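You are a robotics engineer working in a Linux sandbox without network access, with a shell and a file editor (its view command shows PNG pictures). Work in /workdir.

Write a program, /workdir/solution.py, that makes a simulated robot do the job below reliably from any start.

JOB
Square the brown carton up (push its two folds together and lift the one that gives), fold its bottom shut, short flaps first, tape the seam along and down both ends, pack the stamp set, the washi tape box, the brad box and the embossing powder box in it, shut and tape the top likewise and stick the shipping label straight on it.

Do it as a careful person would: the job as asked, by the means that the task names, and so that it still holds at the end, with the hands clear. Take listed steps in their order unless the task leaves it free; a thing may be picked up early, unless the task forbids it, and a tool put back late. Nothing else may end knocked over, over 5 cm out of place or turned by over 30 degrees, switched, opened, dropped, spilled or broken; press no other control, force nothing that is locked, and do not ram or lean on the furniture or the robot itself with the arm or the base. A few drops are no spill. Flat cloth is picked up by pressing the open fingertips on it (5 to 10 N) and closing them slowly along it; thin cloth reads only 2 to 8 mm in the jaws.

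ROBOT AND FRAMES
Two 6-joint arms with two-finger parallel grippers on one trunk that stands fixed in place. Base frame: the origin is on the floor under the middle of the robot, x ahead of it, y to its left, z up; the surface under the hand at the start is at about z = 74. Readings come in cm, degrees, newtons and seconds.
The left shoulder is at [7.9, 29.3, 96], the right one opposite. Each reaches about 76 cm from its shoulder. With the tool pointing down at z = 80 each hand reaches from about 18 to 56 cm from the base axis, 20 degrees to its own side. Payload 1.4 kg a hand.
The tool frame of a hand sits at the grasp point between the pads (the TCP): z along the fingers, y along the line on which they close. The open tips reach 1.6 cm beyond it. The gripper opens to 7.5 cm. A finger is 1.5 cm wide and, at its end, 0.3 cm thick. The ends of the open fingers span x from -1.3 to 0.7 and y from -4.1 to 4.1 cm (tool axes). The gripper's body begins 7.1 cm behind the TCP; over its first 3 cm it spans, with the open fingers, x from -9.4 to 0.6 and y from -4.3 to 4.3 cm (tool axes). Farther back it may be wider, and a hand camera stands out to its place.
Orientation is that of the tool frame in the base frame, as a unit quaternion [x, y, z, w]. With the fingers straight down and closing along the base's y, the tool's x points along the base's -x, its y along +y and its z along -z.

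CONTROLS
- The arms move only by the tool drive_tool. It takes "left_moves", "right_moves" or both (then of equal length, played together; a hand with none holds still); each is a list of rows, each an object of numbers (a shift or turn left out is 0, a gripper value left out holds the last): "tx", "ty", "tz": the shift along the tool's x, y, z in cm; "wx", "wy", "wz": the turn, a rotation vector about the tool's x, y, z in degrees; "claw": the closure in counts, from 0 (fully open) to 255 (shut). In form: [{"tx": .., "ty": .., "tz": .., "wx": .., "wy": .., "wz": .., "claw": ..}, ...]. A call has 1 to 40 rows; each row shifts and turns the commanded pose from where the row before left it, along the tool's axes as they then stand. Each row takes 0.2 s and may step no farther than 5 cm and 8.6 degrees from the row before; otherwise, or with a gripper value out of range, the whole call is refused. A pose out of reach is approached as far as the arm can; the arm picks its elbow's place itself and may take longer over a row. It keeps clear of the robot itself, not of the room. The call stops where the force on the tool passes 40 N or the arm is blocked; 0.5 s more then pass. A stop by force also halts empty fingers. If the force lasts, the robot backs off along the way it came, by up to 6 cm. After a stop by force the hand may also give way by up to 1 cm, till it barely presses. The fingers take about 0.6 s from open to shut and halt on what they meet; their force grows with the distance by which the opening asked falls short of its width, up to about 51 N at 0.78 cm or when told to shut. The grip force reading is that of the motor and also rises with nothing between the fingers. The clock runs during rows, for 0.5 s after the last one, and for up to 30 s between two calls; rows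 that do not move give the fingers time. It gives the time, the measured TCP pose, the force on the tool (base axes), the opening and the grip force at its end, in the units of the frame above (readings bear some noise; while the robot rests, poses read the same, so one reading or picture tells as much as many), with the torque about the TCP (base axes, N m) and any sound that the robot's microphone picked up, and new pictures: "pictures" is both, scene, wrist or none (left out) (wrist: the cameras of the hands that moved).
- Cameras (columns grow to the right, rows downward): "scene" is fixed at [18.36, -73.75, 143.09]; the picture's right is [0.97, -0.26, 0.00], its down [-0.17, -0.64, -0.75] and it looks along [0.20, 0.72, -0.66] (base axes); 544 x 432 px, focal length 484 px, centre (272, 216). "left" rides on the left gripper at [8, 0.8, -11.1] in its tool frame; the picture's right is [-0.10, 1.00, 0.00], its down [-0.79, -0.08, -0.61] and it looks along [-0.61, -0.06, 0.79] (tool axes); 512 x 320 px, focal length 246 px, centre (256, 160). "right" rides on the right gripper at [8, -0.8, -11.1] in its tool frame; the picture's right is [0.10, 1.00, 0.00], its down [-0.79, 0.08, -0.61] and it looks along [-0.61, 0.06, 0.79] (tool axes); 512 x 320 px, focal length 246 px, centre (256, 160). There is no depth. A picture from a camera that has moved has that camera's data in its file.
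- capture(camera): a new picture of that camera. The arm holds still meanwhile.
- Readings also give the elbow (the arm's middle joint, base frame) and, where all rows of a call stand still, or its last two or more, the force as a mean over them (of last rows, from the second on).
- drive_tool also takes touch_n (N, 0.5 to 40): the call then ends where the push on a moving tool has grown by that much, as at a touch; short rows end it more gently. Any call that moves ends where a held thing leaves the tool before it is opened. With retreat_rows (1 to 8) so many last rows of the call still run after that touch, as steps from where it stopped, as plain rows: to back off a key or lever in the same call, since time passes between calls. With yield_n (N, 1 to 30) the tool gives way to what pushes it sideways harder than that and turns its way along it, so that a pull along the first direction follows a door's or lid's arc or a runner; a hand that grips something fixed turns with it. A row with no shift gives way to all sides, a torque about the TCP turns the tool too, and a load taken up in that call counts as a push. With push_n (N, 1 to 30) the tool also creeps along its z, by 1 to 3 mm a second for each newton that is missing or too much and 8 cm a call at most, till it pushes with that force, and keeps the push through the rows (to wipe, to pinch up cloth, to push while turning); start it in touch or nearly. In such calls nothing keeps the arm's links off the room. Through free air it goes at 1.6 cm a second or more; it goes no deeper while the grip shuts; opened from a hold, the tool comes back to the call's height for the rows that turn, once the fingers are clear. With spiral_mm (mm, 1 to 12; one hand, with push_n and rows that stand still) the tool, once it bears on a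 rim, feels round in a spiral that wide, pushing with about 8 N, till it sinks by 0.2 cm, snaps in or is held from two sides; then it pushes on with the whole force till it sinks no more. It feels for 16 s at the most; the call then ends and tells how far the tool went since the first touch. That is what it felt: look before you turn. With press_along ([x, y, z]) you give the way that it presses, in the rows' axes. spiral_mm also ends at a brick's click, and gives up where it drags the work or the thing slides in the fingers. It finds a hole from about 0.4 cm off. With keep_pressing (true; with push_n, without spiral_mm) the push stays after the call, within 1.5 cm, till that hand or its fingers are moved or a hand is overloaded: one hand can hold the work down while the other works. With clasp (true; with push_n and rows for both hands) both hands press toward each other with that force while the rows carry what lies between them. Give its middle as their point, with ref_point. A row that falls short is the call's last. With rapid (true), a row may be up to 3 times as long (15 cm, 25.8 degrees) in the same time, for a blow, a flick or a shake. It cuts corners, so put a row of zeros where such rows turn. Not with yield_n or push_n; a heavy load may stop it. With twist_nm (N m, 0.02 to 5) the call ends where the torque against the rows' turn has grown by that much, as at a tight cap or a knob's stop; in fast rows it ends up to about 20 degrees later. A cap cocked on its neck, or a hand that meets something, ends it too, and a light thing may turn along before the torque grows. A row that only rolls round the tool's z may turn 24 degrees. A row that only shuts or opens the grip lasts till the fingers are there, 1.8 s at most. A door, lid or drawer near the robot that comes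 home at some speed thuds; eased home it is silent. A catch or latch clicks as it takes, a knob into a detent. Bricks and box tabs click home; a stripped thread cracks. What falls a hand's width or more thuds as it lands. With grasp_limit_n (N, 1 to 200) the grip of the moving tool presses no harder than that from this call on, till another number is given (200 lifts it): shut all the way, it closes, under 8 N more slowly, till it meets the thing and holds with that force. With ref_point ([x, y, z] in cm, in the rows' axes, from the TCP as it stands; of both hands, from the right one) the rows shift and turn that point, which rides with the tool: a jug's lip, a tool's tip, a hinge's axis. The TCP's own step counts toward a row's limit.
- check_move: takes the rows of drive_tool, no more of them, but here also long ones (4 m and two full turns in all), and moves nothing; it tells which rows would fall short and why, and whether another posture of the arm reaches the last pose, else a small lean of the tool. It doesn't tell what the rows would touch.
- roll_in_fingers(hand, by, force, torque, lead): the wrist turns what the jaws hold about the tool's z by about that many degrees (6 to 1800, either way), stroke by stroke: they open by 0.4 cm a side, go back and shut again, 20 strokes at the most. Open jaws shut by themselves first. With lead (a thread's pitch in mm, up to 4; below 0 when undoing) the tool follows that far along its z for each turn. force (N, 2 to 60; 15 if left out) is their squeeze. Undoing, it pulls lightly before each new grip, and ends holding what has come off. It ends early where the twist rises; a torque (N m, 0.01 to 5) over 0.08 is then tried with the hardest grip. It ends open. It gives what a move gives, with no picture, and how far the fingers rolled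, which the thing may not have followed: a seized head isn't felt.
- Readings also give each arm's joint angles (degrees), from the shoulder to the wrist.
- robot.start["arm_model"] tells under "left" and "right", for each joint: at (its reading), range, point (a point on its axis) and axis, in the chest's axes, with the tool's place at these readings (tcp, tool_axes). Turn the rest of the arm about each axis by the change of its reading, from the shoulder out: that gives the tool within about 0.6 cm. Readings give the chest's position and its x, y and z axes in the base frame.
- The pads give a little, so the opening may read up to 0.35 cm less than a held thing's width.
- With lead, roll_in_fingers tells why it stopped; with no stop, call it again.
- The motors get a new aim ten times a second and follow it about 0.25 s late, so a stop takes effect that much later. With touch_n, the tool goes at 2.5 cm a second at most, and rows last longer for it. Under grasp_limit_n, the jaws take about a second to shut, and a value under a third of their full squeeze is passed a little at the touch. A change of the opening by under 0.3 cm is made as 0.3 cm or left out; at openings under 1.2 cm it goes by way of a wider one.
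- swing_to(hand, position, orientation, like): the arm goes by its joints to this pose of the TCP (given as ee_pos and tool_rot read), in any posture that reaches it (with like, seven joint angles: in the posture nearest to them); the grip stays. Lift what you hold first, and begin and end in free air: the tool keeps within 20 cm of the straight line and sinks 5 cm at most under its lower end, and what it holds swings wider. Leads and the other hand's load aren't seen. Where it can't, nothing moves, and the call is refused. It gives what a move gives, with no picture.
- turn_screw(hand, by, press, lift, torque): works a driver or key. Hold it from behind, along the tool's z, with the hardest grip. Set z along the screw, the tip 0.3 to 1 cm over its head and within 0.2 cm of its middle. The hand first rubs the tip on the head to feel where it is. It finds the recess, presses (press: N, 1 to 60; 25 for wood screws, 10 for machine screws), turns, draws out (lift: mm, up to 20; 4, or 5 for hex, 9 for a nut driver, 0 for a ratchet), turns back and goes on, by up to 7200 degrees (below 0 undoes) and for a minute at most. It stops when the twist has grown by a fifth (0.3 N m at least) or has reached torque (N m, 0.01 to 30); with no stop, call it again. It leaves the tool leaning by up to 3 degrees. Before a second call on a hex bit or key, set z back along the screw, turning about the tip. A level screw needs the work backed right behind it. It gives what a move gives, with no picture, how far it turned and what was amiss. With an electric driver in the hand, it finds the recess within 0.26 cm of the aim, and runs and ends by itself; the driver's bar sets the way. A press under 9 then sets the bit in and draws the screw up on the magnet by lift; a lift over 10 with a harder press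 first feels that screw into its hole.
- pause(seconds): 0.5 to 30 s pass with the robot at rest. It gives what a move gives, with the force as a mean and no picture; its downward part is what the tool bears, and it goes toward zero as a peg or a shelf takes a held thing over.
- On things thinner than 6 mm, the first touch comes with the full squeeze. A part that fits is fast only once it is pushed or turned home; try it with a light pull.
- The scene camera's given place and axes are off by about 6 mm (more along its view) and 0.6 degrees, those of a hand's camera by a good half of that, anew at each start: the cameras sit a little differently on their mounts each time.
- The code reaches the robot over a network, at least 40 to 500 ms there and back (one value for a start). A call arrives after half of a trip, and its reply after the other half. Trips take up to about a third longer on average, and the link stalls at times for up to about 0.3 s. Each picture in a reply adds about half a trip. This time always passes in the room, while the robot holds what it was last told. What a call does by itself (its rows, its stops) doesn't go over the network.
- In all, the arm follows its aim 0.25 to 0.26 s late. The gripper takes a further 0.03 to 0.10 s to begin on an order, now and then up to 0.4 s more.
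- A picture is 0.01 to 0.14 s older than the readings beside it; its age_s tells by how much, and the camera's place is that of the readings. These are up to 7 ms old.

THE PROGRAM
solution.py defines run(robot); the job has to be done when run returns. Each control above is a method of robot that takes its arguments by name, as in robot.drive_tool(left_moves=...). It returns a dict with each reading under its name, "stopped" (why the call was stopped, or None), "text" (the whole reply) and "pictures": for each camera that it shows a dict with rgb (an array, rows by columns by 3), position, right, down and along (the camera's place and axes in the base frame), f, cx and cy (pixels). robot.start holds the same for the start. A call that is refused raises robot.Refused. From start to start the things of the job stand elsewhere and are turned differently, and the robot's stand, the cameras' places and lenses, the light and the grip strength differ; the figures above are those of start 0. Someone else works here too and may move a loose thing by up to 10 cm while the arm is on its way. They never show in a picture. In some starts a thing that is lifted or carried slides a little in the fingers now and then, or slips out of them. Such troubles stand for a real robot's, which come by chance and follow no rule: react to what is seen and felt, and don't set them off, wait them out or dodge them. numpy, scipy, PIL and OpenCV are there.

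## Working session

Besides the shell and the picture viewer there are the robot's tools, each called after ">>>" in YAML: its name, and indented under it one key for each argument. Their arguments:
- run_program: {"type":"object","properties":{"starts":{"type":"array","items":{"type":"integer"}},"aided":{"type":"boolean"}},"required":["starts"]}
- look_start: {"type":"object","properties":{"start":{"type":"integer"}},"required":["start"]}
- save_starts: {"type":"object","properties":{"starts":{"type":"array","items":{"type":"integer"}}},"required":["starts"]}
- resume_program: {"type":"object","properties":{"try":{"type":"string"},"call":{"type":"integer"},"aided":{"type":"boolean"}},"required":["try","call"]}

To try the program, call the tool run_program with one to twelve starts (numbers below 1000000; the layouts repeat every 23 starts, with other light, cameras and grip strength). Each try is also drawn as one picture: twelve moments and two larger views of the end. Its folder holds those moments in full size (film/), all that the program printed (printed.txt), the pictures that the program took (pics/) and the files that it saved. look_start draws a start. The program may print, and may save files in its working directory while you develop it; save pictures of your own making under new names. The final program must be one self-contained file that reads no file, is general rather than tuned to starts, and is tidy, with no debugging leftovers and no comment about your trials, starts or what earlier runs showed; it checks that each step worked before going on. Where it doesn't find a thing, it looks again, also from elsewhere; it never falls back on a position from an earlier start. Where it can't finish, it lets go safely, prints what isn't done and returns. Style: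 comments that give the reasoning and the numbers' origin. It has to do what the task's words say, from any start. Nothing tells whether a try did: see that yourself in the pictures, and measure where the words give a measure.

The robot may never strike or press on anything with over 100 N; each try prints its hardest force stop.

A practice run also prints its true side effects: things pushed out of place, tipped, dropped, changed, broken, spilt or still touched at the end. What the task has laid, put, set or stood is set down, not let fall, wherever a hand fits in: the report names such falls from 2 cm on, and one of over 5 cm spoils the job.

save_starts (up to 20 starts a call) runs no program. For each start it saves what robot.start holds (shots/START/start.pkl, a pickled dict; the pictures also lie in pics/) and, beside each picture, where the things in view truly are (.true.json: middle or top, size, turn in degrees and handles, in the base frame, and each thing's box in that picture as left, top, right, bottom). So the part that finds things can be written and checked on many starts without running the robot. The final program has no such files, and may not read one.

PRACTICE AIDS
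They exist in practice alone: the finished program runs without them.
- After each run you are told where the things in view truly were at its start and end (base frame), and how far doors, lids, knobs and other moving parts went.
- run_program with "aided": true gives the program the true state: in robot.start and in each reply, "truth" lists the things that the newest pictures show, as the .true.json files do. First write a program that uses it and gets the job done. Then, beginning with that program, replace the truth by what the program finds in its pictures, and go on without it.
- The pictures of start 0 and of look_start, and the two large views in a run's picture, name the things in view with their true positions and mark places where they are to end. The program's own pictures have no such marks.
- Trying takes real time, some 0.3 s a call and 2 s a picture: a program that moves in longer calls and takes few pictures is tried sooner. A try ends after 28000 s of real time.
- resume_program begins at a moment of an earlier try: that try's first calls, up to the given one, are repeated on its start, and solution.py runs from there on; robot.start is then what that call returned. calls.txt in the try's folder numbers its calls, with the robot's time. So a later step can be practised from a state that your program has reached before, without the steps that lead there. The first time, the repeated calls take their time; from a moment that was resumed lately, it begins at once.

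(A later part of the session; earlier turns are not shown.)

>>> run_program:
  starts: [0]
  aided: true

```text
start 0: the program ran to its end; ended at 23 s after 11 calls; force stops 1, the hardest at 43 N; side effects: none; picture: runs/140_start0/film.png
truly, at the start (base frame, cm): brown carton middle [32.0, -8.2, 74.2], turned -81.0 degrees; stamp set middle [30.0, 6.8, 75.5], turned 0.0 degrees; brown carton inside top [27.8, -8.9, 81.3], turned -81.0 degrees; washi tape box middle [29.7, 13.8, 75.9], turned -170.0 degrees; brad box middle [50.7, 0.7, 75.2], turned -5.0 degrees; embossing powder box middle [44.0, 10.8, 75.7], turned 153.0 degrees; shipping label middle [56.9, 12.6, 81.5], turned -93.0 degrees; brown carton left wall middle [31.5, -5.3, 74.8], turned to 2.0 degrees (shut 90.0, open 0.0); brown carton back wall middle [34.3, -22.0, 75.1], turned to 178.0 degrees (shut 90.0, open 0.0); brown carton front bottom flap middle [23.7, -9.6, 74.2], turned to 0.0 degrees (shut 90.0, open 0.0); brown carton left bottom flap middle [23.6, -6.6, 74.8], turned to 0.0 degrees (shut 90.0, open 0.0); brown carton back bottom flap middle [26.0, -23.4, 75.1], turned to 0.0 degrees (shut 90.0, open 0.0); brown carton front top flap middle [40.3, -6.9, 74.2], turned to 0.0 degrees (shut 90.0, open 0.0); brown carton left top flap middle [39.4, -4.0, 74.8], turned to 0.0 degrees (shut 90.0, open 0.0); brown carton right wall middle [34.8, -25.0, 74.4], turned to 2.0 degrees (shut 90.0, open 0.0); brown carton back top flap middle [42.6, -20.7, 75.1], turned to 0.0 degrees (shut 90.0, open 0.0)
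truly, at the end (base frame, cm): brown carton middle [32.0, -8.2, 74.2], turned -81.0 degrees; stamp set middle [30.0, 6.8, 75.5], turned 0.0 degrees; brown carton inside top [27.8, -8.9, 81.3], turned -81.0 degrees; washi tape box middle [29.7, 13.8, 75.9], turned -170.0 degrees; brad box middle [50.7, 0.7, 75.2], turned -5.0 degrees; embossing powder box middle [44.0, 10.8, 75.7], turned 153.0 degrees; shipping label middle [56.9, 12.6, 81.5], turned -93.0 degrees; brown carton front bottom flap middle [23.7, -9.6, 74.2], turned to 0.1 degrees (shut 90.0, open 0.0); brown carton left wall middle [31.5, -5.3, 74.8], turned to 2.0 degrees (shut 90.0, open 0.0); brown carton left bottom flap middle [23.6, -6.6, 74.8], turned to 0.0 degrees (shut 90.0, open 0.0); brown carton back wall middle [34.3, -22.0, 75.1], turned to 178.0 degrees (shut 90.0, open 0.0); brown carton back bottom flap middle [26.0, -23.4, 75.1], turned to 0.0 degrees (shut 90.0, open 0.0); brown carton front top flap middle [40.3, -6.9, 74.2], turned to 0.0 degrees (shut 90.0, open 0.0); brown carton right wall middle [34.8, -25.0, 74.4], turned to 2.0 degrees (shut 90.0, open 0.0); brown carton left top flap middle [39.4, -3.9, 74.8], turned to 0.0 degrees (shut 90.0, open 0.0); brown carton right bottom flap middle [26.9, -26.3, 74.4], turned to 0.0 degrees (shut 90.0, open 0.0)
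truly, parts that move: brown carton left wall turns from 90 (shut) to 0 (open) degrees: 2 at the start, 2 to 2 on the way, 2 at the end; brown carton back wall turns from 90 (shut) to 0 (open) degrees: 178 at the start, 178 to 178 on the way, 178 at the end; brown carton front bottom flap turns from 90 (shut) to 0 (open) degrees: 0 at the start, 0 to 0.1 on the way, 0.1 at the end; brown carton left bottom flap turns from 90 (shut) to 0 (open) degrees: 0 at the start, 0 to 0 on the way, 0 at the end; brown carton back bottom flap turns from 90 (shut) to 0 (open) degrees: 0 at the start, 0 to 0 on the way, 0 at the end; brown carton front top flap turns from 90 (shut) to 0 (open) degrees: 0 at the start, 0 to 0 on the way, 0 at the end; brown carton left top flap turns from 90 (shut) to 0 (open) degrees: 0 at the start, 0 to 0 on the way, 0 at the end; brown carton right wall turns from 90 (shut) to 0 (open) degrees: 2 at the start, 2 to 2 on the way, 2 at the end
down [[30.61, -13.41, 76.71], [-0.4, -2.4, 31.7], [39.7, 18.51, 79.96], [-2.7, 0.2, 0.5]] None
rest [[30.57, -13.43, 76.66], [-0.6, -2.8, 31.1], [39.69, 18.5, 79.97], [-0.4, 0.0, 0.9]] None
left [[30.6, -13.42, 76.66], [-1.0, -3.7, 30.9], [40.0, 18.39, 75.47], [-3.1, 2.1, 21.8]] None
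left [[30.4, -13.55, 76.97], [1.1, -0.7, -0.2], [39.31, 18.49, 75.65], [-0.2, -0.6, 0.9]] stopped in row 6 (left hand): the force on the tool passed i
rest [[30.7, -13.36, 76.92], [1.2, 0.3, -0.1], [39.4, 18.46, 75.66], [-0.3, 0.1, 3.2]] None
right up [[30.35, -13.66, 81.1], [0.3, -0.1, -1.2], [39.4, 18.46, 75.66], [0.4, 0.9, 3.3]] None
right down [[30.96, -13.18, 76.78], [-1.8, -2.5, 22.7], [39.43, 18.45, 75.65], [-0.1, -0.6, 2.0]] None
left up [[30.97, -13.2, 76.78], [-1.9, -3.1, 23.4], [39.73, 18.46, 84.4], [1.4, -0.3, -1.8]] None
rest [[30.97, -13.2, 76.78], [-1.6, -2.8, 22.5], [39.75, 18.44, 84.39], [0.9, 0.0, -0.6]] None
swing [[30.96, -13.19, 76.78], [-1.3, -4.3, 23.1], [35.38, 19.89, 89.79], [2.9, -0.9, 0.6]] None
right up [[30.28, -13.61, 78.19], [1.1, 0.2, -0.9], [35.27, 19.93, 89.73], [0.9, -0.3, -0.9]] None
```

```bash
cd /workdir && cat src/b_arm.py
```

```text
# ---------------------------------------------------------------------- arms

TIP = V(-0.3, 0, 1.6)  # the middle of the shut fingertips, in tool axes
STIFFNESS = V(80, 80, 80, 10, 10, 10)  # N m per radian: joint deflection against the force read
FLEX = V(0, 0.08, 0.05, 0.75, 1, 1)  # degrees per N m that the readings miss: pictures against readings
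FRICTION = V(0.22, 0.55, 0.5, 0.4, 0.5, 0.4)  # degrees by which each joint rests short of its aim
MOST_AHEAD = 10.2  # cm; a tool that stands about 12 cm off its command counts as blocked
FROM_ABOVE = V(0, 0, 1.8)  # a loaded arm that has last sunk by this is borne by its friction too, and sags 3 cm less
FULL_GRIP = 200  # the grasp limit that lifts the limit
# The finger's outline as the hand cameras show it: z, the x of its slanted edge, its thickness.
FINGER = ((1.6, -1.3, 0.3), (0, -1.9, 0.5), (-1.5, -3.0, 0.9), (-3, -4.5, 1.5), (-4.3, -6.7, 2.1),
          (-5.3, -9.4, 2.3), (-6.7, -9.4, 2.3))


# The robot's own stand: its platform, its post and the two arm bases.
STAND = [Box((-4, 0, 80), np.eye(3), (40, 88, 12)), Box((-3, 0, 125), np.eye(3), (14, 14, 80)),
         Box((6, 30, 91), np.eye(3), (13, 12, 12)), Box((6, -30, 91), np.eye(3), (13, 12, 12))]


@functools.lru_cache(maxsize=None)
def hand_shape(width):
    """The hand as balls (x, y, z, radius) in tool axes: fingers, rail, motor, camera."""
    balls = []
    for z, back, thick in FINGER:
        for x in np.linspace(0.6, back, 2 + int(-back / 1.6)):
            balls += [(x, s * (width / 2 + y), z, 0) for s in (1, -1) for y in (0, thick)]
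    balls += [(x, y, -8, 0.9) for x in (-8.5, -6.5, -4.4, -2.3, -0.3) for y in (-3.4, -1.2, 1.2, 3.4)]
    balls += [(-TIP_OFF, 0, z, 3.1) for z in (-10.5, -13, -15.5, -18)]
    balls += [(x, 0, -11.7, 0.9) for x in (0.5, 2.5, 4.5, 6.5)] + [(8.8, 0, -11.9, 2.2)]
    return np.array(balls)


NOTHING = np.zeros((0, 4))
TIP_BALLS = 28  # the first so many of them are the last 3 cm of the fingers


def clearance(balls, boxes):
    if not len(boxes):
        return 99.0
    R, centre, size = (np.array([getattr(box, k) for box in boxes]) for k in ("R", "centre", "size"))
    d = np.abs((balls[:, :3] - centre[:, None]) @ R) - size[:, None] / 2
    outside = np.maximum(d, 0)
    deepest = np.maximum(np.maximum(d[..., 0], d[..., 1]), d[..., 2])
    return (np.sqrt(np.einsum("ijk,ijk->ij", outside, outside)) + np.minimum(deepest, 0) - balls[:, 3]).min()


def separation(a, b):
    return (cdist(a[:, :3], b[:, :3]) - a[:, 3:] - b[:, 3]).min()


class Aim:
    """What a hand is to do: bring its point `at` to p, with axes R, and exert `push` there."""

    def __init__(self, p, R, at=TIP, push=O):
        self.p, self.R, self.at, self.push = np.asarray(p, float), R, at, push

    def pose(self):
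        return self.p - self.R @ self.at, self.R

    def moved(self, shift=O, push=O):
        return Aim(self.p + shift, self.R, self.at, push)

    def toward(self, other, share):
        p = self.p + self.R @ (other.at - self.at)
        R = self.R @ turn(share * rotvec(self.R.T @ other.R))
        return Aim(p + share * (other.p - p), R, other.at, self.push + share * (other.push - self.push))


class Arm:
    """One arm: its calibration, its readings, and the command that it holds."""

    def __init__(self, side, reading):
        self.side, self.sign = side, 1 if side == "left" else -1
        self.error = np.zeros(18)  # joint zeros, base turn and shift, camera turn and shift
        self.load = None  # (weight, centre of mass in tool axes) of what it carries
        self.cargo = NOTHING  # the same thing as balls in tool axes
        self.release = None  # the opening that frees a thing in the jaws which is still on the table
        self.aim, self.adrift = Aim(O, DOWN), False
        self.read(reading)
        self.rest()

    def read(self, reading):
        self.reading = np.array(reading[self.side + "_joint angles"])[[0, 1, 3, 4, 5, 6]]
        self.width = reading[self.side + "_grip_width"]
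        self.q = self.reading + FLEX * sum(self.torques(self.reading, self.aim))

    def rest(self):
        """After a stop the robot takes the hand's place as its command, and a loaded hand then sinks below that."""
        self.aim = Aim(*self.pose(), at=O)
        self.sent, self.lead = self.command(self.q, self.aim), np.zeros(6)

    def torques(self, q, aim):
        """The joint torques from the arm's own weight, and from the load and the aim's push."""
        points, axes, p, R = chain(self.sign, q + self.error[:6])

        def torque(place, force):
            return np.cross(axes, (place - points) / 100) @ force

        links = torque((points[2] + 2.5 * points[3]) / 3.5, -14 * Z) * (np.arange(6) < 3)
        outside = torque(p + R @ aim.at, -aim.push)
        if self.load:
            outside += torque(p + R @ self.load[1], -self.load[0] * Z)
        return links + torque(p + R @ V(-3.5, 0, -12), -8 * Z), outside

    def command(self, q, aim):
        """The motors bear the arm's own weight, but yield to anything more."""
        own, outside = self.torques(q, aim)
        ahead = -FLEX * (own + outside) - np.degrees(outside / STIFFNESS)
        if aim.push.any():
            ahead *= min(1, MOST_AHEAD / norm(forward(self.sign, q + ahead)[0] - forward(self.sign, q)[0]))
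        return q + ahead

    def to_world(self, p, R=None, error=None):
        error = self.error if error is None else error
        B, s = turn(error[6:9]), shoulder(self.sign)
        p = s + (p - s) @ B.T + error[9:12]
        return p if R is None else (p, B @ R)

    def pose(self, q=None, error=None):
        """Where the tool truly is at these joint readings."""
        error = self.error if error is None else error
        return self.to_world(*forward(self.sign, (self.q if q is None else q) + error[:6]), error)

    def point(self):
        """Where the aim's point has got to."""
        p, R = self.pose()
        return p + R @ self.aim.at

    def joints(self, aim):
        """The joint angles at which the tool is at the aim, and how many cm of reach are left."""
        B, s = turn(self.error[6:9]), shoulder(self.sign)
        p, R = aim.pose()
        q, spare = inverse(self.sign, s + B.T @ (p - s - self.error[9:12]), B.T @ R)
        return q - self.error[:6], spare

    def margin(self, aim):
        """Degrees left to the nearest joint limit; a cm of reach counts as 8 of them.

        A posture also has little margin where a push of F newtons bends it by 2.9 sqrt(F) cm, which counts as blocked.
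        """
        q, spare = self.joints(aim)
        both = np.array([q, self.command(q, aim) if self.load or aim.push.any() else q])
        margin = min((both - Q_LOW).min(), (Q_HIGH - both).min(), 8 * (spare - 0.4), 2 * (both[:, 2].min() - 25))
        if 5 < norm(aim.push) < 12:
            bend = norm(forward(self.sign, both[1])[0] - forward(self.sign, q)[0])
            margin = min(margin, max(2.5, 8 * (2.9 * math.sqrt(norm(aim.push)) - bend)))
        return margin

    def push(self):
        """The force that the aim's point exerts, from how far the joints are held off their command."""
        points, axes, p, R = chain(self.sign, self.q + self.error[:6])
        torque = np.radians(self.sent - self.lead - self.reading) * STIFFNESS + self.torques(self.q, self.aim.moved())[1]
        weight = 1 / (FRICTION * STIFFNESS)
        J = np.cross(axes, (p + R @ self.aim.at - points) / 100)
        return np.linalg.lstsq(J * weight[:, None], torque * weight, rcond=None)[0]

    def balls(self, q=None, width=None, true=True, cargo=None):
        """The hand, its cargo and the links as balls, where they truly are or where they are read."""
        q = (self.q if q is None else q) + true * self.error[:6]
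        points, axes, p, R = chain(self.sign, q)
        hand = np.vstack([hand_shape(round(self.width if width is None else width, 1)),
                          self.cargo if cargo is None else cargo])
        # The forearm runs above the elbow's axis; the sizes are those that check_move keeps clear.
        share, along = np.linspace(0, 1, 7)[:, None], Rz(-self.sign * q[0]) @ Ry(q[1] + q[2] - 90)
        elbow = points[2] + FORE_UP * along[:, 2]
        links = np.vstack([elbow + 3 * along[:, 0], points[1] + share[3:] * (points[2] - points[1]),
                           elbow + share * (points[3] - elbow), (points[3] + points[4]) / 2,
                           points[4] + np.outer((5, 7.5), self.sign * axes[4])])
        centres = np.vstack([p + hand[:, :3] @ R.T, links])
        return np.c_[self.to_world(centres) if true else centres, np.r_[hand[:, 3], 8.3, [4.1] * 11, [3.7] * 3]]


class Body:
    """Both arms, moved through drive_tool."""

    ROW = (4.0, 7.2)  # cm and degrees a row in free air, inside drive_tool's limits

    def __init__(self, robot):
        self.robot, self.heard = robot, []
        self.left, self.right = self.arms = [Arm(side, robot.start) for side in SIDES]

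    def other(self, arm):
        return self.right if arm is self.left else self.left

    def read(self, reply):
        for arm in self.arms:
            arm.read(reply)
        for line in reply["text"].splitlines():
            if line.startswith("heard:"):
                self.heard += [sound.strip() for sound in line[len("heard:"):].split(",")]

    def pause(self, seconds):
        self.read(self.robot.pause(seconds=seconds))

    def send(self, commands, claws=None, **options):
        """Play lists of joint commands, leading each joint by its friction."""
        poses = {}
        for arm, qs in commands.items():
            poses[arm] = [forward(arm.sign, arm.sent)]
            for q in np.clip(qs, Q_LOW + 1, Q_HIGH - 1):
                arm.lead = np.clip(arm.lead + q - (arm.sent - arm.lead), -FRICTION, FRICTION)
                arm.sent = q + arm.lead
                poses[arm].append(forward(arm.sign, arm.sent))
        self.play(poses, claws, **options)

    def play(self, poses, claws=None, **options):
        rows = {arm: [] for arm in poses}
        for k in range(1, len(next(iter(poses.values())))):
            steps = {arm: (P[k - 1][1].T @ (P[k][0] - P[k - 1][0]), rotvec(P[k - 1][1].T @ P[k][1]))
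                     for arm, P in poses.items()}
            n = max(math.ceil(max(norm(t) / 4.95, norm(w) / 8.55, 0.5)) for t, w in steps.values())
            for arm, (t, w) in steps.items():
                for i in range(n):
                    step = [*turn(-w * i / n) @ t / n, *w / n]
                    rows[arm].append(dict(zip(("tx", "ty", "tz", "wx", "wy", "wz"), map(float, step))))
        for arm, width in (claws or {}).items():
            rows[arm][0]["claw"] = round(255 * (1 - min(max(width, 0), 7.5) / 7.5))
        for k in range(0, len(next(iter(rows.values()))), 40):
            reply = self.robot.drive_tool(**{a.side + "_moves": r[k:k + 40] for a, r in rows.items()}, **options)
            self.read(reply)
            short = re.search(r"row (\d+):[^)]*short by", reply["text"])
            if reply["stopped"] or short and len(rows[arm]) > 1:  # a lone row only grips or trims
                for arm in rows:
                    arm.rest()
                    arm.adrift = True
                    if not reply["stopped"]:  # only a stop resets the command; else it stays about at that row
                        p, R = poses[arm][0]
                        for row in rows[arm][:k + int(short[1])]:
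                            step = V(*row.values())
                            p, R = p + R @ step[:3], R @ turn(step[3:6])
                        arm.sent = inverse(arm.sign, p, R)[0]
                raise Stopped(reply["stopped"] or "a pose is out of reach")

    def realign(self, arm):
        """Rows count from the command, so once that is in doubt it is given anew as a whole pose."""
        p, R = forward(arm.sign, arm.sent)
        with contextlib.suppress(self.robot.Refused):
            self.read(self.robot.swing_to(hand=arm.side, position=p.tolist(),
                                          orientation=Rotation.from_matrix(R).as_quat().tolist()))
            arm.adrift = False

    def move(self, paths, step=2.0, swing=6.0, claws=None, **options):
        """Straight from aim to aim, at so many cm and degrees a row; paths maps arms to aims."""
        paths = {arm: p if isinstance(p, list) else [p] for arm, p in paths.items()}
        commands = {arm: [] for arm in paths}
        for k in range(len(next(iter(paths.values())))):
            n = 1
            for arm, path in paths.items():
                a, b = arm.aim.toward(path[k], 0), path[k]
                n = max(n, norm(b.p - a.p) / step, norm(rotvec(a.R.T @ b.R)) / swing, norm(b.push - a.push) / 1.5)
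            n = math.ceil(n)
            for arm, path in paths.items():
                aims = [arm.aim.toward(path[k], (i + 1) / n) for i in range(n)]
                commands[arm] += [arm.command(arm.joints(a)[0], a) for a in aims]
                arm.aim = path[k]
        self.send(commands, claws, **options)

    def room(self, qs, boxes, widths=None):
        """The least gap between the arms in qs, at those readings, and the boxes, the stand and each other.

        The robot guards itself by its readings, while real contact goes by the true places: both count.
        """
        shapes = [{arm: arm.balls(qs.get(arm), (widths or {}).get(arm), true) for arm in self.arms}
                  for true in (True, False)]
        return min(*(separation(*both.values()) for both in shapes),
                   *(clearance(shapes[0][arm], boxes) for arm in qs),
                   *(clearance(both[arm], STAND) for both in shapes for arm in qs))

    def way(self, start, goal, boxes, widths, slope):
        """Joint waypoints for the arms in goal, round the boxes: a road map, checked as it is used.

        It keeps 2.5 cm clear. Where the start or the goal has less, the gap has to widen from there by the slope.
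        """
        arms, rng = list(goal), np.random.default_rng(0)
        levers = np.tile(V(45, 45, 40, 28, 22, 16), len(arms)) * np.pi / 180  # cm a degree, at the most

        def split(q):
            return dict(zip(arms, q.reshape(-1, 6)))

        def room(q):
            return self.room(split(q), boxes, widths)

        def clear(q):
            return room(q) > min(2.5, *(gap + slope * norm((q - end) * levers) for end, gap in ends))

        def free(a, b):
            n = math.ceil(norm((b - a) * levers) / 2.5) + 1
            return all(clear(a + (b - a) * k) for k in rng.permutation(np.arange(1, n)) / n)

        nodes = [np.concatenate([qs[arm] for arm in arms]) for qs in (start, goal)]
        ends = [(q, room(q) - 0.4) for q in nodes]
        if free(*nodes):
            return [goal]
        if len(arms) > 1:
            return None
        checked = {}
        for spread in (10, 18, 28, 40):
            for _ in range(60):
                q = nodes[0] + (nodes[1] - nodes[0]) * np.clip(rng.uniform(-0.4, 1.4), 0, 1)
                q = np.clip(q + spread * rng.normal(size=6), Q_LOW + 12, Q_HIGH - 12)
                if q[2] > 35 and abs(q[0]) < 95 and room(q) > 3:
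                    nodes.append(q)
            cost = cdist(nodes * levers, nodes * levers) + 8
            for (i, j), ok in checked.items():
                cost[i, j] = cost[j, i] = cost[i, j] * ok
            for _ in range(80):
                before = dijkstra(cost, indices=1, return_predecessors=True)[1]
                route = [0]
                while route[-1] >= 0 and route[-1] != 1:
                    route.append(before[route[-1]])
                if route[-1] < 0:
                    break
                for i, j in zip(route, route[1:]):
                    if (i, j) not in checked:
                        checked[i, j] = free(nodes[i], nodes[j])
                    if not checked[i, j]:
                        cost[i, j] = cost[j, i] = 0
                        break
                else:
                    return [split(nodes[i]) for i in route[1:]]
        return None

    def travel(self, aims, boxes, claws=None, pace=1.0):
        """Through free air to the aims: both arms at once where the way is straight, else in turn."""
        start = {arm: arm.q for arm in aims}
        goal = {arm: np.clip(arm.joints(aim)[0], Q_LOW + 1, Q_HIGH - 1) for arm, aim in aims.items()}
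        widths = {arm: max(arm.width, width) for arm, width in (claws or {}).items()}
        waypoints = self.way(start, goal, boxes, widths, 0.1)
        if waypoints is None and len(aims) == 1:
            waypoints = self.way(start, goal, boxes, widths, 0)
        if waypoints is None:
            if len(aims) == 1:
                raise NoWay("no free way for the %s arm" % next(iter(aims)).side)
            for arm in sorted(aims, key=lambda a: -self.room({a: goal[a]}, [])):
                self.travel({arm: aims[arm]}, boxes, {a: w for a, w in (claws or {}).items() if a is arm}, pace)
            return
        if any(arm.load for arm in aims):
            waypoints.insert(-1, {arm: arm.joints(aim.moved(FROM_ABOVE))[0] for arm, aim in aims.items()})
        commands = {arm: [] for arm in aims}
        for a, b in zip([start] + waypoints, waypoints):
            n = 0
            for arm in aims:
                P = [forward(arm.sign, a[arm] + (b[arm] - a[arm]) * k / 12) for k in range(13)]
                n = max(n, *(max(norm(p - o) / self.ROW[0], norm(rotvec(Q.T @ R)) / self.ROW[1])
                             for (o, Q), (p, R) in zip(P, P[1:])))
            n = math.ceil(12 * n / pace + 0.01)
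            for arm in aims:  # one row of rest at each waypoint keeps the arm from cutting the corner
                commands[arm] += [arm.command(a[arm] + (b[arm] - a[arm]) * min(1, (k + 1) / n), aims[arm])
                                  for k in range(n + 1)]
        for arm, aim in aims.items():
            arm.aim = aim
        self.send(commands, claws)
        for arm in aims:
            if arm.adrift or norm(arm.pose()[0] - arm.pose(goal[arm])[0]) > 2.5:
                self.realign(arm)

    def grip(self, claws, **options):
        self.play({arm: [forward(arm.sign, arm.sent)] * 2 for arm in claws}, claws, **options)

    def land(self, aims, steps=6):
        """Sink from 1 cm over the aims, each hand till it is held up; gives how high over its aim that was.

        Along their length the fingers are stiff, so 3 mm decide between pressing hard and not touching.
        """
        ups = dict.fromkeys(aims, 1.0)
        for _ in range(steps):
            sinking = {arm: up - 0.35 for arm, up in ups.items() if arm.point()[2] < arm.aim.p[2] + 0.35}
            if sinking:
                ups.update(sinking)
                self.move({arm: aims[arm].moved(up * Z) for arm, up in ups.items()})
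        return {arm: arm.point()[2] - aim.p[2] for arm, aim in aims.items()}

    def settle(self, *arms, within=0.2):
        """Work off what friction has left between the aims and the readings, in free air."""
        for _ in range(3):
            poses = {}
            for arm in arms:
                if norm(arm.point() - arm.aim.p) > within:
                    q = arm.joints(arm.aim)[0]
                    miss, before = q - arm.q, forward(arm.sign, arm.sent)
                    back = (miss * arm.lead < 0) & (np.abs(miss) > 0.2)
                    arm.lead = np.clip(np.where(back, np.sign(miss) * FRICTION, arm.lead + miss), -2.5, 2.5)
                    arm.sent = arm.command(q, arm.aim) + arm.lead
                    poses[arm] = [before, forward(arm.sign, arm.sent)]
            if not poses:
                return
            self.play(poses)
```

```bash
cd /workdir && cat src/d_see.py
```

```text
# -------------------------------------------------------------------- seeing

# Each colour is a polygon of (log red/green, log blue/green), which shadows hardly change.
COLOURS = {
    "stamp set": ((0.56, -0.68), (0.8, -0.72), (1.15, -1.2), (1.3, -3), (0.8, -3), (0.71, -1.4), (0.63, -1)),
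    "washi tape box": ((0.15, 0.04), (0.8, -0.03), (0.9, 0.9), (0.15, 0.9)),
    "brad box": ((-0.6, -0.55), (0.04, -0.55), (0, -0.8), (0.12, -1.4), (0.2, -3), (-0.6, -3)),
    "embossing powder box": ((0.06, -0.72), (0.23, -0.72), (0.35, -1), (0.5, -1.5), (0.6, -3), (0.22, -3), (0.14, -1.4)),
    "red": ((0.66, -0.05), (2.5, -0.05), (2.5, -0.9), (1, -0.85), (0.66, -0.5)),
    "tape": ((0.42, -0.85), (0.58, -0.8), (0.7, -1.4), (0.75, -2), (0.55, -2), (0.48, -1.3)),
    "white": ((-0.2, 0.1), (0.12, 0.1), (0.19, -0.3), (-0.2, -0.3)),
}
SPOKES = ring(O, 1)[:, :2]
BEARINGS = 16  # directions in which edges are told apart


@functools.lru_cache(maxsize=None)
def colour_table():
    table = np.zeros((256, 256), np.uint8)
    for k, polygon in enumerate(COLOURS.values()):
        cv2.fillPoly(table, [np.round(40 * np.array(polygon) + 128).astype(np.int32)], k + 1)
    return table


def find_ridges(rgb):
    """For each bearing, the crests of the brightness and colour steps that run that way (0 to 255)."""
    log = np.log(rgb.astype(np.float32) + 20)
    channels = [log.mean(2), 0.7 * (log[..., 0] - log[..., 2])]
    y, x = np.mgrid[-8:9, -8:9]
    angles, steps, ridges = np.arange(BEARINGS) * 180 / BEARINGS, [], []
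    for angle in angles:
        t, n = x * cos(angle) + y * sin(angle), y * cos(angle) - x * sin(angle)
        kernel = n * np.exp(-t * t / 28 - n * n / 1.8)
        steps.append(cv2.magnitude(*(cv2.filter2D(c, -1, kernel / (kernel * n).sum()) for c in channels)))
    strongest = np.max(steps, axis=0)
    for angle, step in zip(angles, steps):
        def beside(image, by):
            return [cv2.warpAffine(image, np.array([[1, 0, -k * sin(angle)], [0, 1, k * cos(angle)]]), step.shape[::-1])
                    for k in (by, -by)]

        # Wood grain has more of the same on both sides; an edge of the card is plain on one side at least.
        grain = np.minimum(*beside(cv2.GaussianBlur(step, (0, 0), 2.2), 7))
        crest = (step >= np.maximum(*beside(step, 1))) & (step > 0.7 * strongest)
        strength = np.maximum(step - 1.6 * grain - 0.002, 0)
        ridges.append((255 * crest * np.tanh(strength / 0.018)).astype(np.uint8))
    return ridges


class View:
    """One picture, with the way from the calibration to its camera's pose."""

    def __init__(self, picture, owner, arms):
        self.owner, self.rgb, self.f = owner, np.asarray(picture["rgb"]), picture["f"]
        self.middle, self.size = V(picture["cx"], picture["cy"]) - 0.5, V(*self.rgb.shape[1::-1])
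        u, _, v = np.linalg.svd(np.column_stack([picture[k] for k in ("right", "down", "along")]))
        self.mount = V(*picture["position"]), u @ v
        self.arms = {arm: (arm.q.copy(), arm.width) for arm in arms}
        if owner in self.arms:
            p, R = forward(owner.sign, owner.reading)
            self.mount = R.T @ (self.mount[0] - p), R.T @ self.mount[1]
        log = np.log(cv2.GaussianBlur(self.rgb.astype(np.float32), (0, 0), 0.7) + 4)
        chroma = np.clip(40 * (log[..., [0, 2]] - log[..., [1]]) + 128.5, 0, 255).astype(np.uint8)
        self.colours = colour_table()[chroma[..., 1], chroma[..., 0]]
        light = log.max(2)
        self.colours[light < np.where(self.colours == len(COLOURS), np.log(130), np.log(22))] = 0
        # In bright light the red channel clips, and an orange face is then redder than it reads.
        clipped = (self.rgb[..., 0] > 244) & (self.rgb[..., 1] < 200)
        self.unclipped = colour_table()[chroma[..., 1], np.minimum(chroma[..., 0], 247) + 8] * clipped
        self._blobs, self._ridges = {}, {}
        self.update()

    def pose(self, error):
        """The camera's true pose for these errors; their last six are its own turn and shift."""
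        p, R = self.mount[0] + error[-3:], turn(error[-6:-3]) @ self.mount[1]
        if self.owner in self.arms:
            o, Q = self.owner.pose(self.arms[self.owner][0], error)
            return o + Q @ p, Q @ R
        return p, R

    def update(self):
        """Take over the present calibration, and mask the picture's rim and the robot."""
        self.eye = self.pose(self.owner.error)
        mask = np.ones(self.rgb.shape[:2], np.uint8)
        mask[2:-2, 2:-2] = 0
        for arm, (q, width) in self.arms.items():
            p, R = arm.pose(q)
            slack = 0.15 if arm is self.owner else 0.9
            for side, pair in itertools.product((1, -1), zip(FINGER, FINGER[1:])):
                self.cover(mask, p + V(*[(x, side * (width / 2 + y), z) for z, back, thick in pair
                                         for x in (0.7 + slack, back - slack) for y in (-slack, thick + slack)]) @ R.T)
            balls = arm.balls(q, width, cargo=NOTHING)
            balls = balls[(balls[:, 3] > 0) & (self.depth(balls[:, :3]) > balls[:, 3] + 3)]
            for ball, centre in zip(balls, self.project(balls[:, :3])):
                radius = (1.25 * ball[3] + slack) * self.f / self.depth(ball[:3])
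                cv2.circle(mask, tuple(centre.astype(int).tolist()), int(radius), 1, -1)
        if self.owner not in self.arms:
            for box in [Box((-4, 0, 84), np.eye(3), (40, 88, 4)), Box((7, -30, 98), np.eye(3), (11, 10, 26))]:
                self.cover(mask, box.corners())
        self.hidden = cv2.dilate(mask, np.ones((5, 5)))

    def cover(self, mask, points):
        if self.depth(points).min() > 1:
            cv2.fillConvexPoly(mask, cv2.convexHull(self.project(points).astype(np.int32)), 1)

    def depth(self, points):
        return (points - self.eye[0]) @ self.eye[1][:, 2]

    def project(self, points, eye=None):
        p, R = eye or self.eye
        d = (points - p) @ R
        return d[..., :2] / np.maximum(d[..., 2:], 1) * self.f + self.middle

    def on_plane(self, pixels, z):
        rays = np.insert((pixels - self.middle) / self.f, 2, 1, axis=-1) @ self.eye[1].T
        return self.eye[0] + rays * (z - self.eye[0][2]) / np.minimum(rays[..., 2:], -0.05)

    def index(self, pixels):
        u, v = np.moveaxis(np.clip(pixels + 0.5, 0, self.size - 1).astype(int), -1, 0)
        return v, u

    def sees(self, pixels):
        return self.hidden[self.index(pixels)] == 0

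    def mask(self, colour):
        k = list(COLOURS).index(colour) + 1
        return (self.colours == k) | (self.unclipped == k)

    def shows(self, colour, points):
        """Which of the points are in view and of that colour."""
        pixels = self.project(points)
        return self.sees(pixels) & self.mask(colour)[self.index(pixels)]

    def blobs(self, colour):
        """The convex outlines of the patches of a colour."""
        if colour not in self._blobs:
            mask = self.mask(colour).astype(np.uint8)
            for operation in (cv2.MORPH_CLOSE, cv2.MORPH_OPEN):
                mask = cv2.morphologyEx(mask, operation, np.ones((3, 3)))
            contours = cv2.findContours(mask, cv2.RETR_EXTERNAL, cv2.CHAIN_APPROX_SIMPLE)[0]
            hulls = [(cv2.convexHull(c)[:, 0].astype(float), cv2.contourArea(c)) for c in contours]
            self._blobs[colour] = [hull for hull, filled in hulls if filled > max(25, 0.5 * area(hull))]
        return self._blobs[colour]

    def sight(self, colour, points, within):
        """The patch that best matches these points of a thing, no more than so many cm off."""
        if self.depth(points).min() < 4:
            return None
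        pixels = self.project(points)
        expected, reach = area(pixels), within * self.f / self.depth(points).mean()
        found = []
        for blob in self.blobs(colour):
            tips = blob[np.argmax(blob @ SPOKES.T, axis=0)]
            valid, ratio = self.sees(tips), area(blob) / expected
            off = ((tips - pixels[np.argmax(pixels @ SPOKES.T, axis=0)]) * SPOKES).sum(1)[valid]
            if valid.sum() >= 8 and (0.55 if valid.all() else 0.25) < ratio < 1.7 and np.abs(off).max() < reach:
                found.append((np.abs(off).mean(), (tips * SPOKES).sum(1), valid))
        return Sight(self, colour, *min(found, key=lambda f: f[0])[1:]) if found else None

    def ridges(self, blur):
        """For each bearing, how near a sharp straight edge is: 1 on it, 0 from `blur` pixels off."""
        if blur in self._ridges:
            return self._ridges[blur]
        maps = []
        for ridge in find_ridges(self.rgb) if blur == 1 else self.ridges(1):
            for k in range(blur - 1):
                wider = cv2.dilate(ridge, cv2.getStructuringElement((cv2.MORPH_CROSS, cv2.MORPH_RECT)[k % 2], (3, 3)))
                ridge = cv2.max(ridge, cv2.subtract(wider, 255 // blur))
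            maps.append(ridge)
        return self._ridges.setdefault(blur, np.array(maps))

    def along(self, maps, pieces):
        """How well each piece lies on an edge, from -0.2 to 0.8; 0 where it is not in view."""
        a, b = np.moveaxis(self.project(pieces), -2, 0)
        d = b - a
        bearing = np.round(np.arctan2(d[..., 1], d[..., 0]) * BEARINGS / np.pi).astype(int) % BEARINGS
        v, u = self.index((a + b) / 2)
        seen = (self.hidden[v, u] == 0) & (np.abs(d).max(-1) > 2)
        return (maps[bearing, v, u] / 255 - 0.2) * seen, seen


def area(pixels):
    return cv2.contourArea(cv2.convexHull(pixels.astype(np.float32))) + 1


class Sight:
    """How far a patch reaches along each of the spokes, and along which of them it is not cut off."""

    def __init__(self, view, colour, reach, valid):
        self.view, self.colour, self.reach, self.valid = view, colour, reach, valid

    def misfit(self, points, eye=None):
        """In pixels, large ones damped. Blur shrinks a patch by about one all round, so its size is left out."""
        off = ((self.view.project(points, eye) @ SPOKES.T).max(0) - self.reach)[self.valid] - 1
        return np.arcsinh(off - np.clip(off.mean(), -1, 1) * self.valid.all())


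def sights_of(thing, views, within, pose=None):
    p, R = pose or (thing.p, thing.R)
    found = [(view.sight(colour, p + points @ R.T, within), points) for view in views for colour, points in thing.parts]
    return [(sight, points) for sight, points in found if sight]


def fit_pose(sights, pose, x, spread):
    """The parameters of pose(x) that explain the sights; `spread` is how far each may stray."""
    def misfits(y):
        p, R = pose(y)
        return np.concatenate([s.misfit(p + points @ R.T) for s, points in sights] + [2 * (y - x) / spread])

    return least_squares(misfits, x, ftol=1e-4).x


def agreement(sights, p, R):
    """About the number of sights that this pose explains."""
    return sum(np.exp(-(s.misfit(p + points @ R.T) / 1.7)**4).sum() for s, points in sights) / len(SPOKES)


def locate(thing, views, plausible):
    """Try the thing under each patch of its colour, turned every way; gives the best place and its agreement."""
    colour, points = thing.parts[0]
    part, found, tried = points.mean(0), [(0.0, None)], []
    for view in views:
        for blob in view.blobs(colour):
            spot = view.on_plane((blob.min(0) + blob.max(0)) / 2, TABLE + thing.height + part[2])
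            if not plausible(spot) or any(norm(spot - other) < 1 for other in tried):
                continue
            tried.append(spot)
            for yaw in range(-90, 90, 45) if len(thing.parts) == 1 else range(-180, 180, 20):
                x = V(*(spot - Rz(yaw) @ part)[:2], yaw)
                for within in (5, 2):
                    sights = sights_of(thing, views, within, thing.on_table(x))
                    if len({id(points) for _, points in sights}) < len(thing.parts):
                        break
                    x = fit_pose(sights, thing.on_table, x, V(5, 5, 60))
                else:
                    found.append((agreement(sights, *thing.on_table(x)), x))
    return max(found, key=lambda f: f[0])


def match_edges(views, pieces, pivot, reach, swing):
    """Slide and turn wire pieces (a set for each view) over the table until they lie on edges.

    A coarse grid first, then ever finer ones round the best places. Gives x, y, turn and the share found.
    """
    step = 0.9
    places = np.array(list(itertools.product(*(np.arange(-n, n + 1) for n in
                                               np.ceil([reach / step, reach / step, swing / step / 4])))))
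    places = places * step
    while True:
        scores, counts = np.zeros(len(places)), np.zeros(len(places))
        for view, ends in zip(views, pieces):
            maps = view.ridges(int(np.clip(2.4 + 1.1 * step * view.f / max(view.depth(pivot), 15), 3, 14)))
            for angle in np.unique(places[:, 2]):
                some = places[:, 2] == angle
                shifts = pivot + np.insert(places[some, :2], 2, 0, axis=1)
                score, seen = view.along(maps, (ends - pivot) @ Rz(4 * angle).T + shifts[:, None, None])
                scores[some] += score.sum(1)
                counts[some] += seen.sum(1)
        best = np.argsort(-scores)[:int(12 + 80 * step)]
        if step < 0.15:
            weights = np.exp((scores[best] - scores[best[0]]) / 1.5)
            weights *= np.abs(places[best] - places[best[0]]).max(1) < 0.4
            x, y, angle = weights @ places[best] / weights.sum()
            return V(x, y, 0), 4 * angle, scores[best[0]], counts[best[0]]
        step /= 2
        around = step * np.array(list(itertools.product((-1, 0, 1), repeat=3)))
        places = np.unique(np.round(places[best, None] + around, 4).reshape(-1, 3), axis=0)


def carton_pieces(carton, views, panels=range(12)):
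    pieces, owners = carton.edges()
    return [pieces[np.isin(owners, panels) & ~carton.hides(view.eye[0], pieces.mean(1), owners)] for view in views]


def match_carton(carton, views, reach, swing):
    """The carton moved to where the pictures show it, its score, and the score per piece in view."""
    for reach, swing in ((reach, swing), (0.9, 3))[:1 + (reach > 2)]:
        shift, angle, score, count = match_edges(views, carton_pieces(carton, views), carton.p, reach, swing)
        carton = carton.moved(carton.p + shift, Rz(angle) @ carton.R)
    return carton, score, score / max(count, 40)


def match_shear(fit, views):
    """Open or close the walls of a tube step by step, while it lies better on the edges for it."""
    for step in (8, -8, 3, -3):
        while fit[0].is_tube():
            other = match_carton(fit[0].sheared(fit[0].shear + step), views, 1.8, 3)
            if other[1] <= fit[1]:
                break
            fit = other
    return fit


def flap_angle(carton, views, k):
    """The angle at which flap k of the upper end lies best on the pictures' edges; unseen, it stays as it is."""
    other, before, scores = carton.moved(carton.p, carton.R), carton.flaps[0, k], []
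    angles = np.arange(-45, 109 if k % 2 else 70, 3)
    for other.flaps[0, k] in angles:
        scores.append(sum(view.along(view.ridges(4), pieces)[0].sum()
                          for view, pieces in zip(views, carton_pieces(other, views, [4 + k]))))
    return angles[np.argmax(np.convolve(np.pad(scores, 1, "edge"), (1, 2, 1), "valid") - np.abs(angles - before) / 8)]
```

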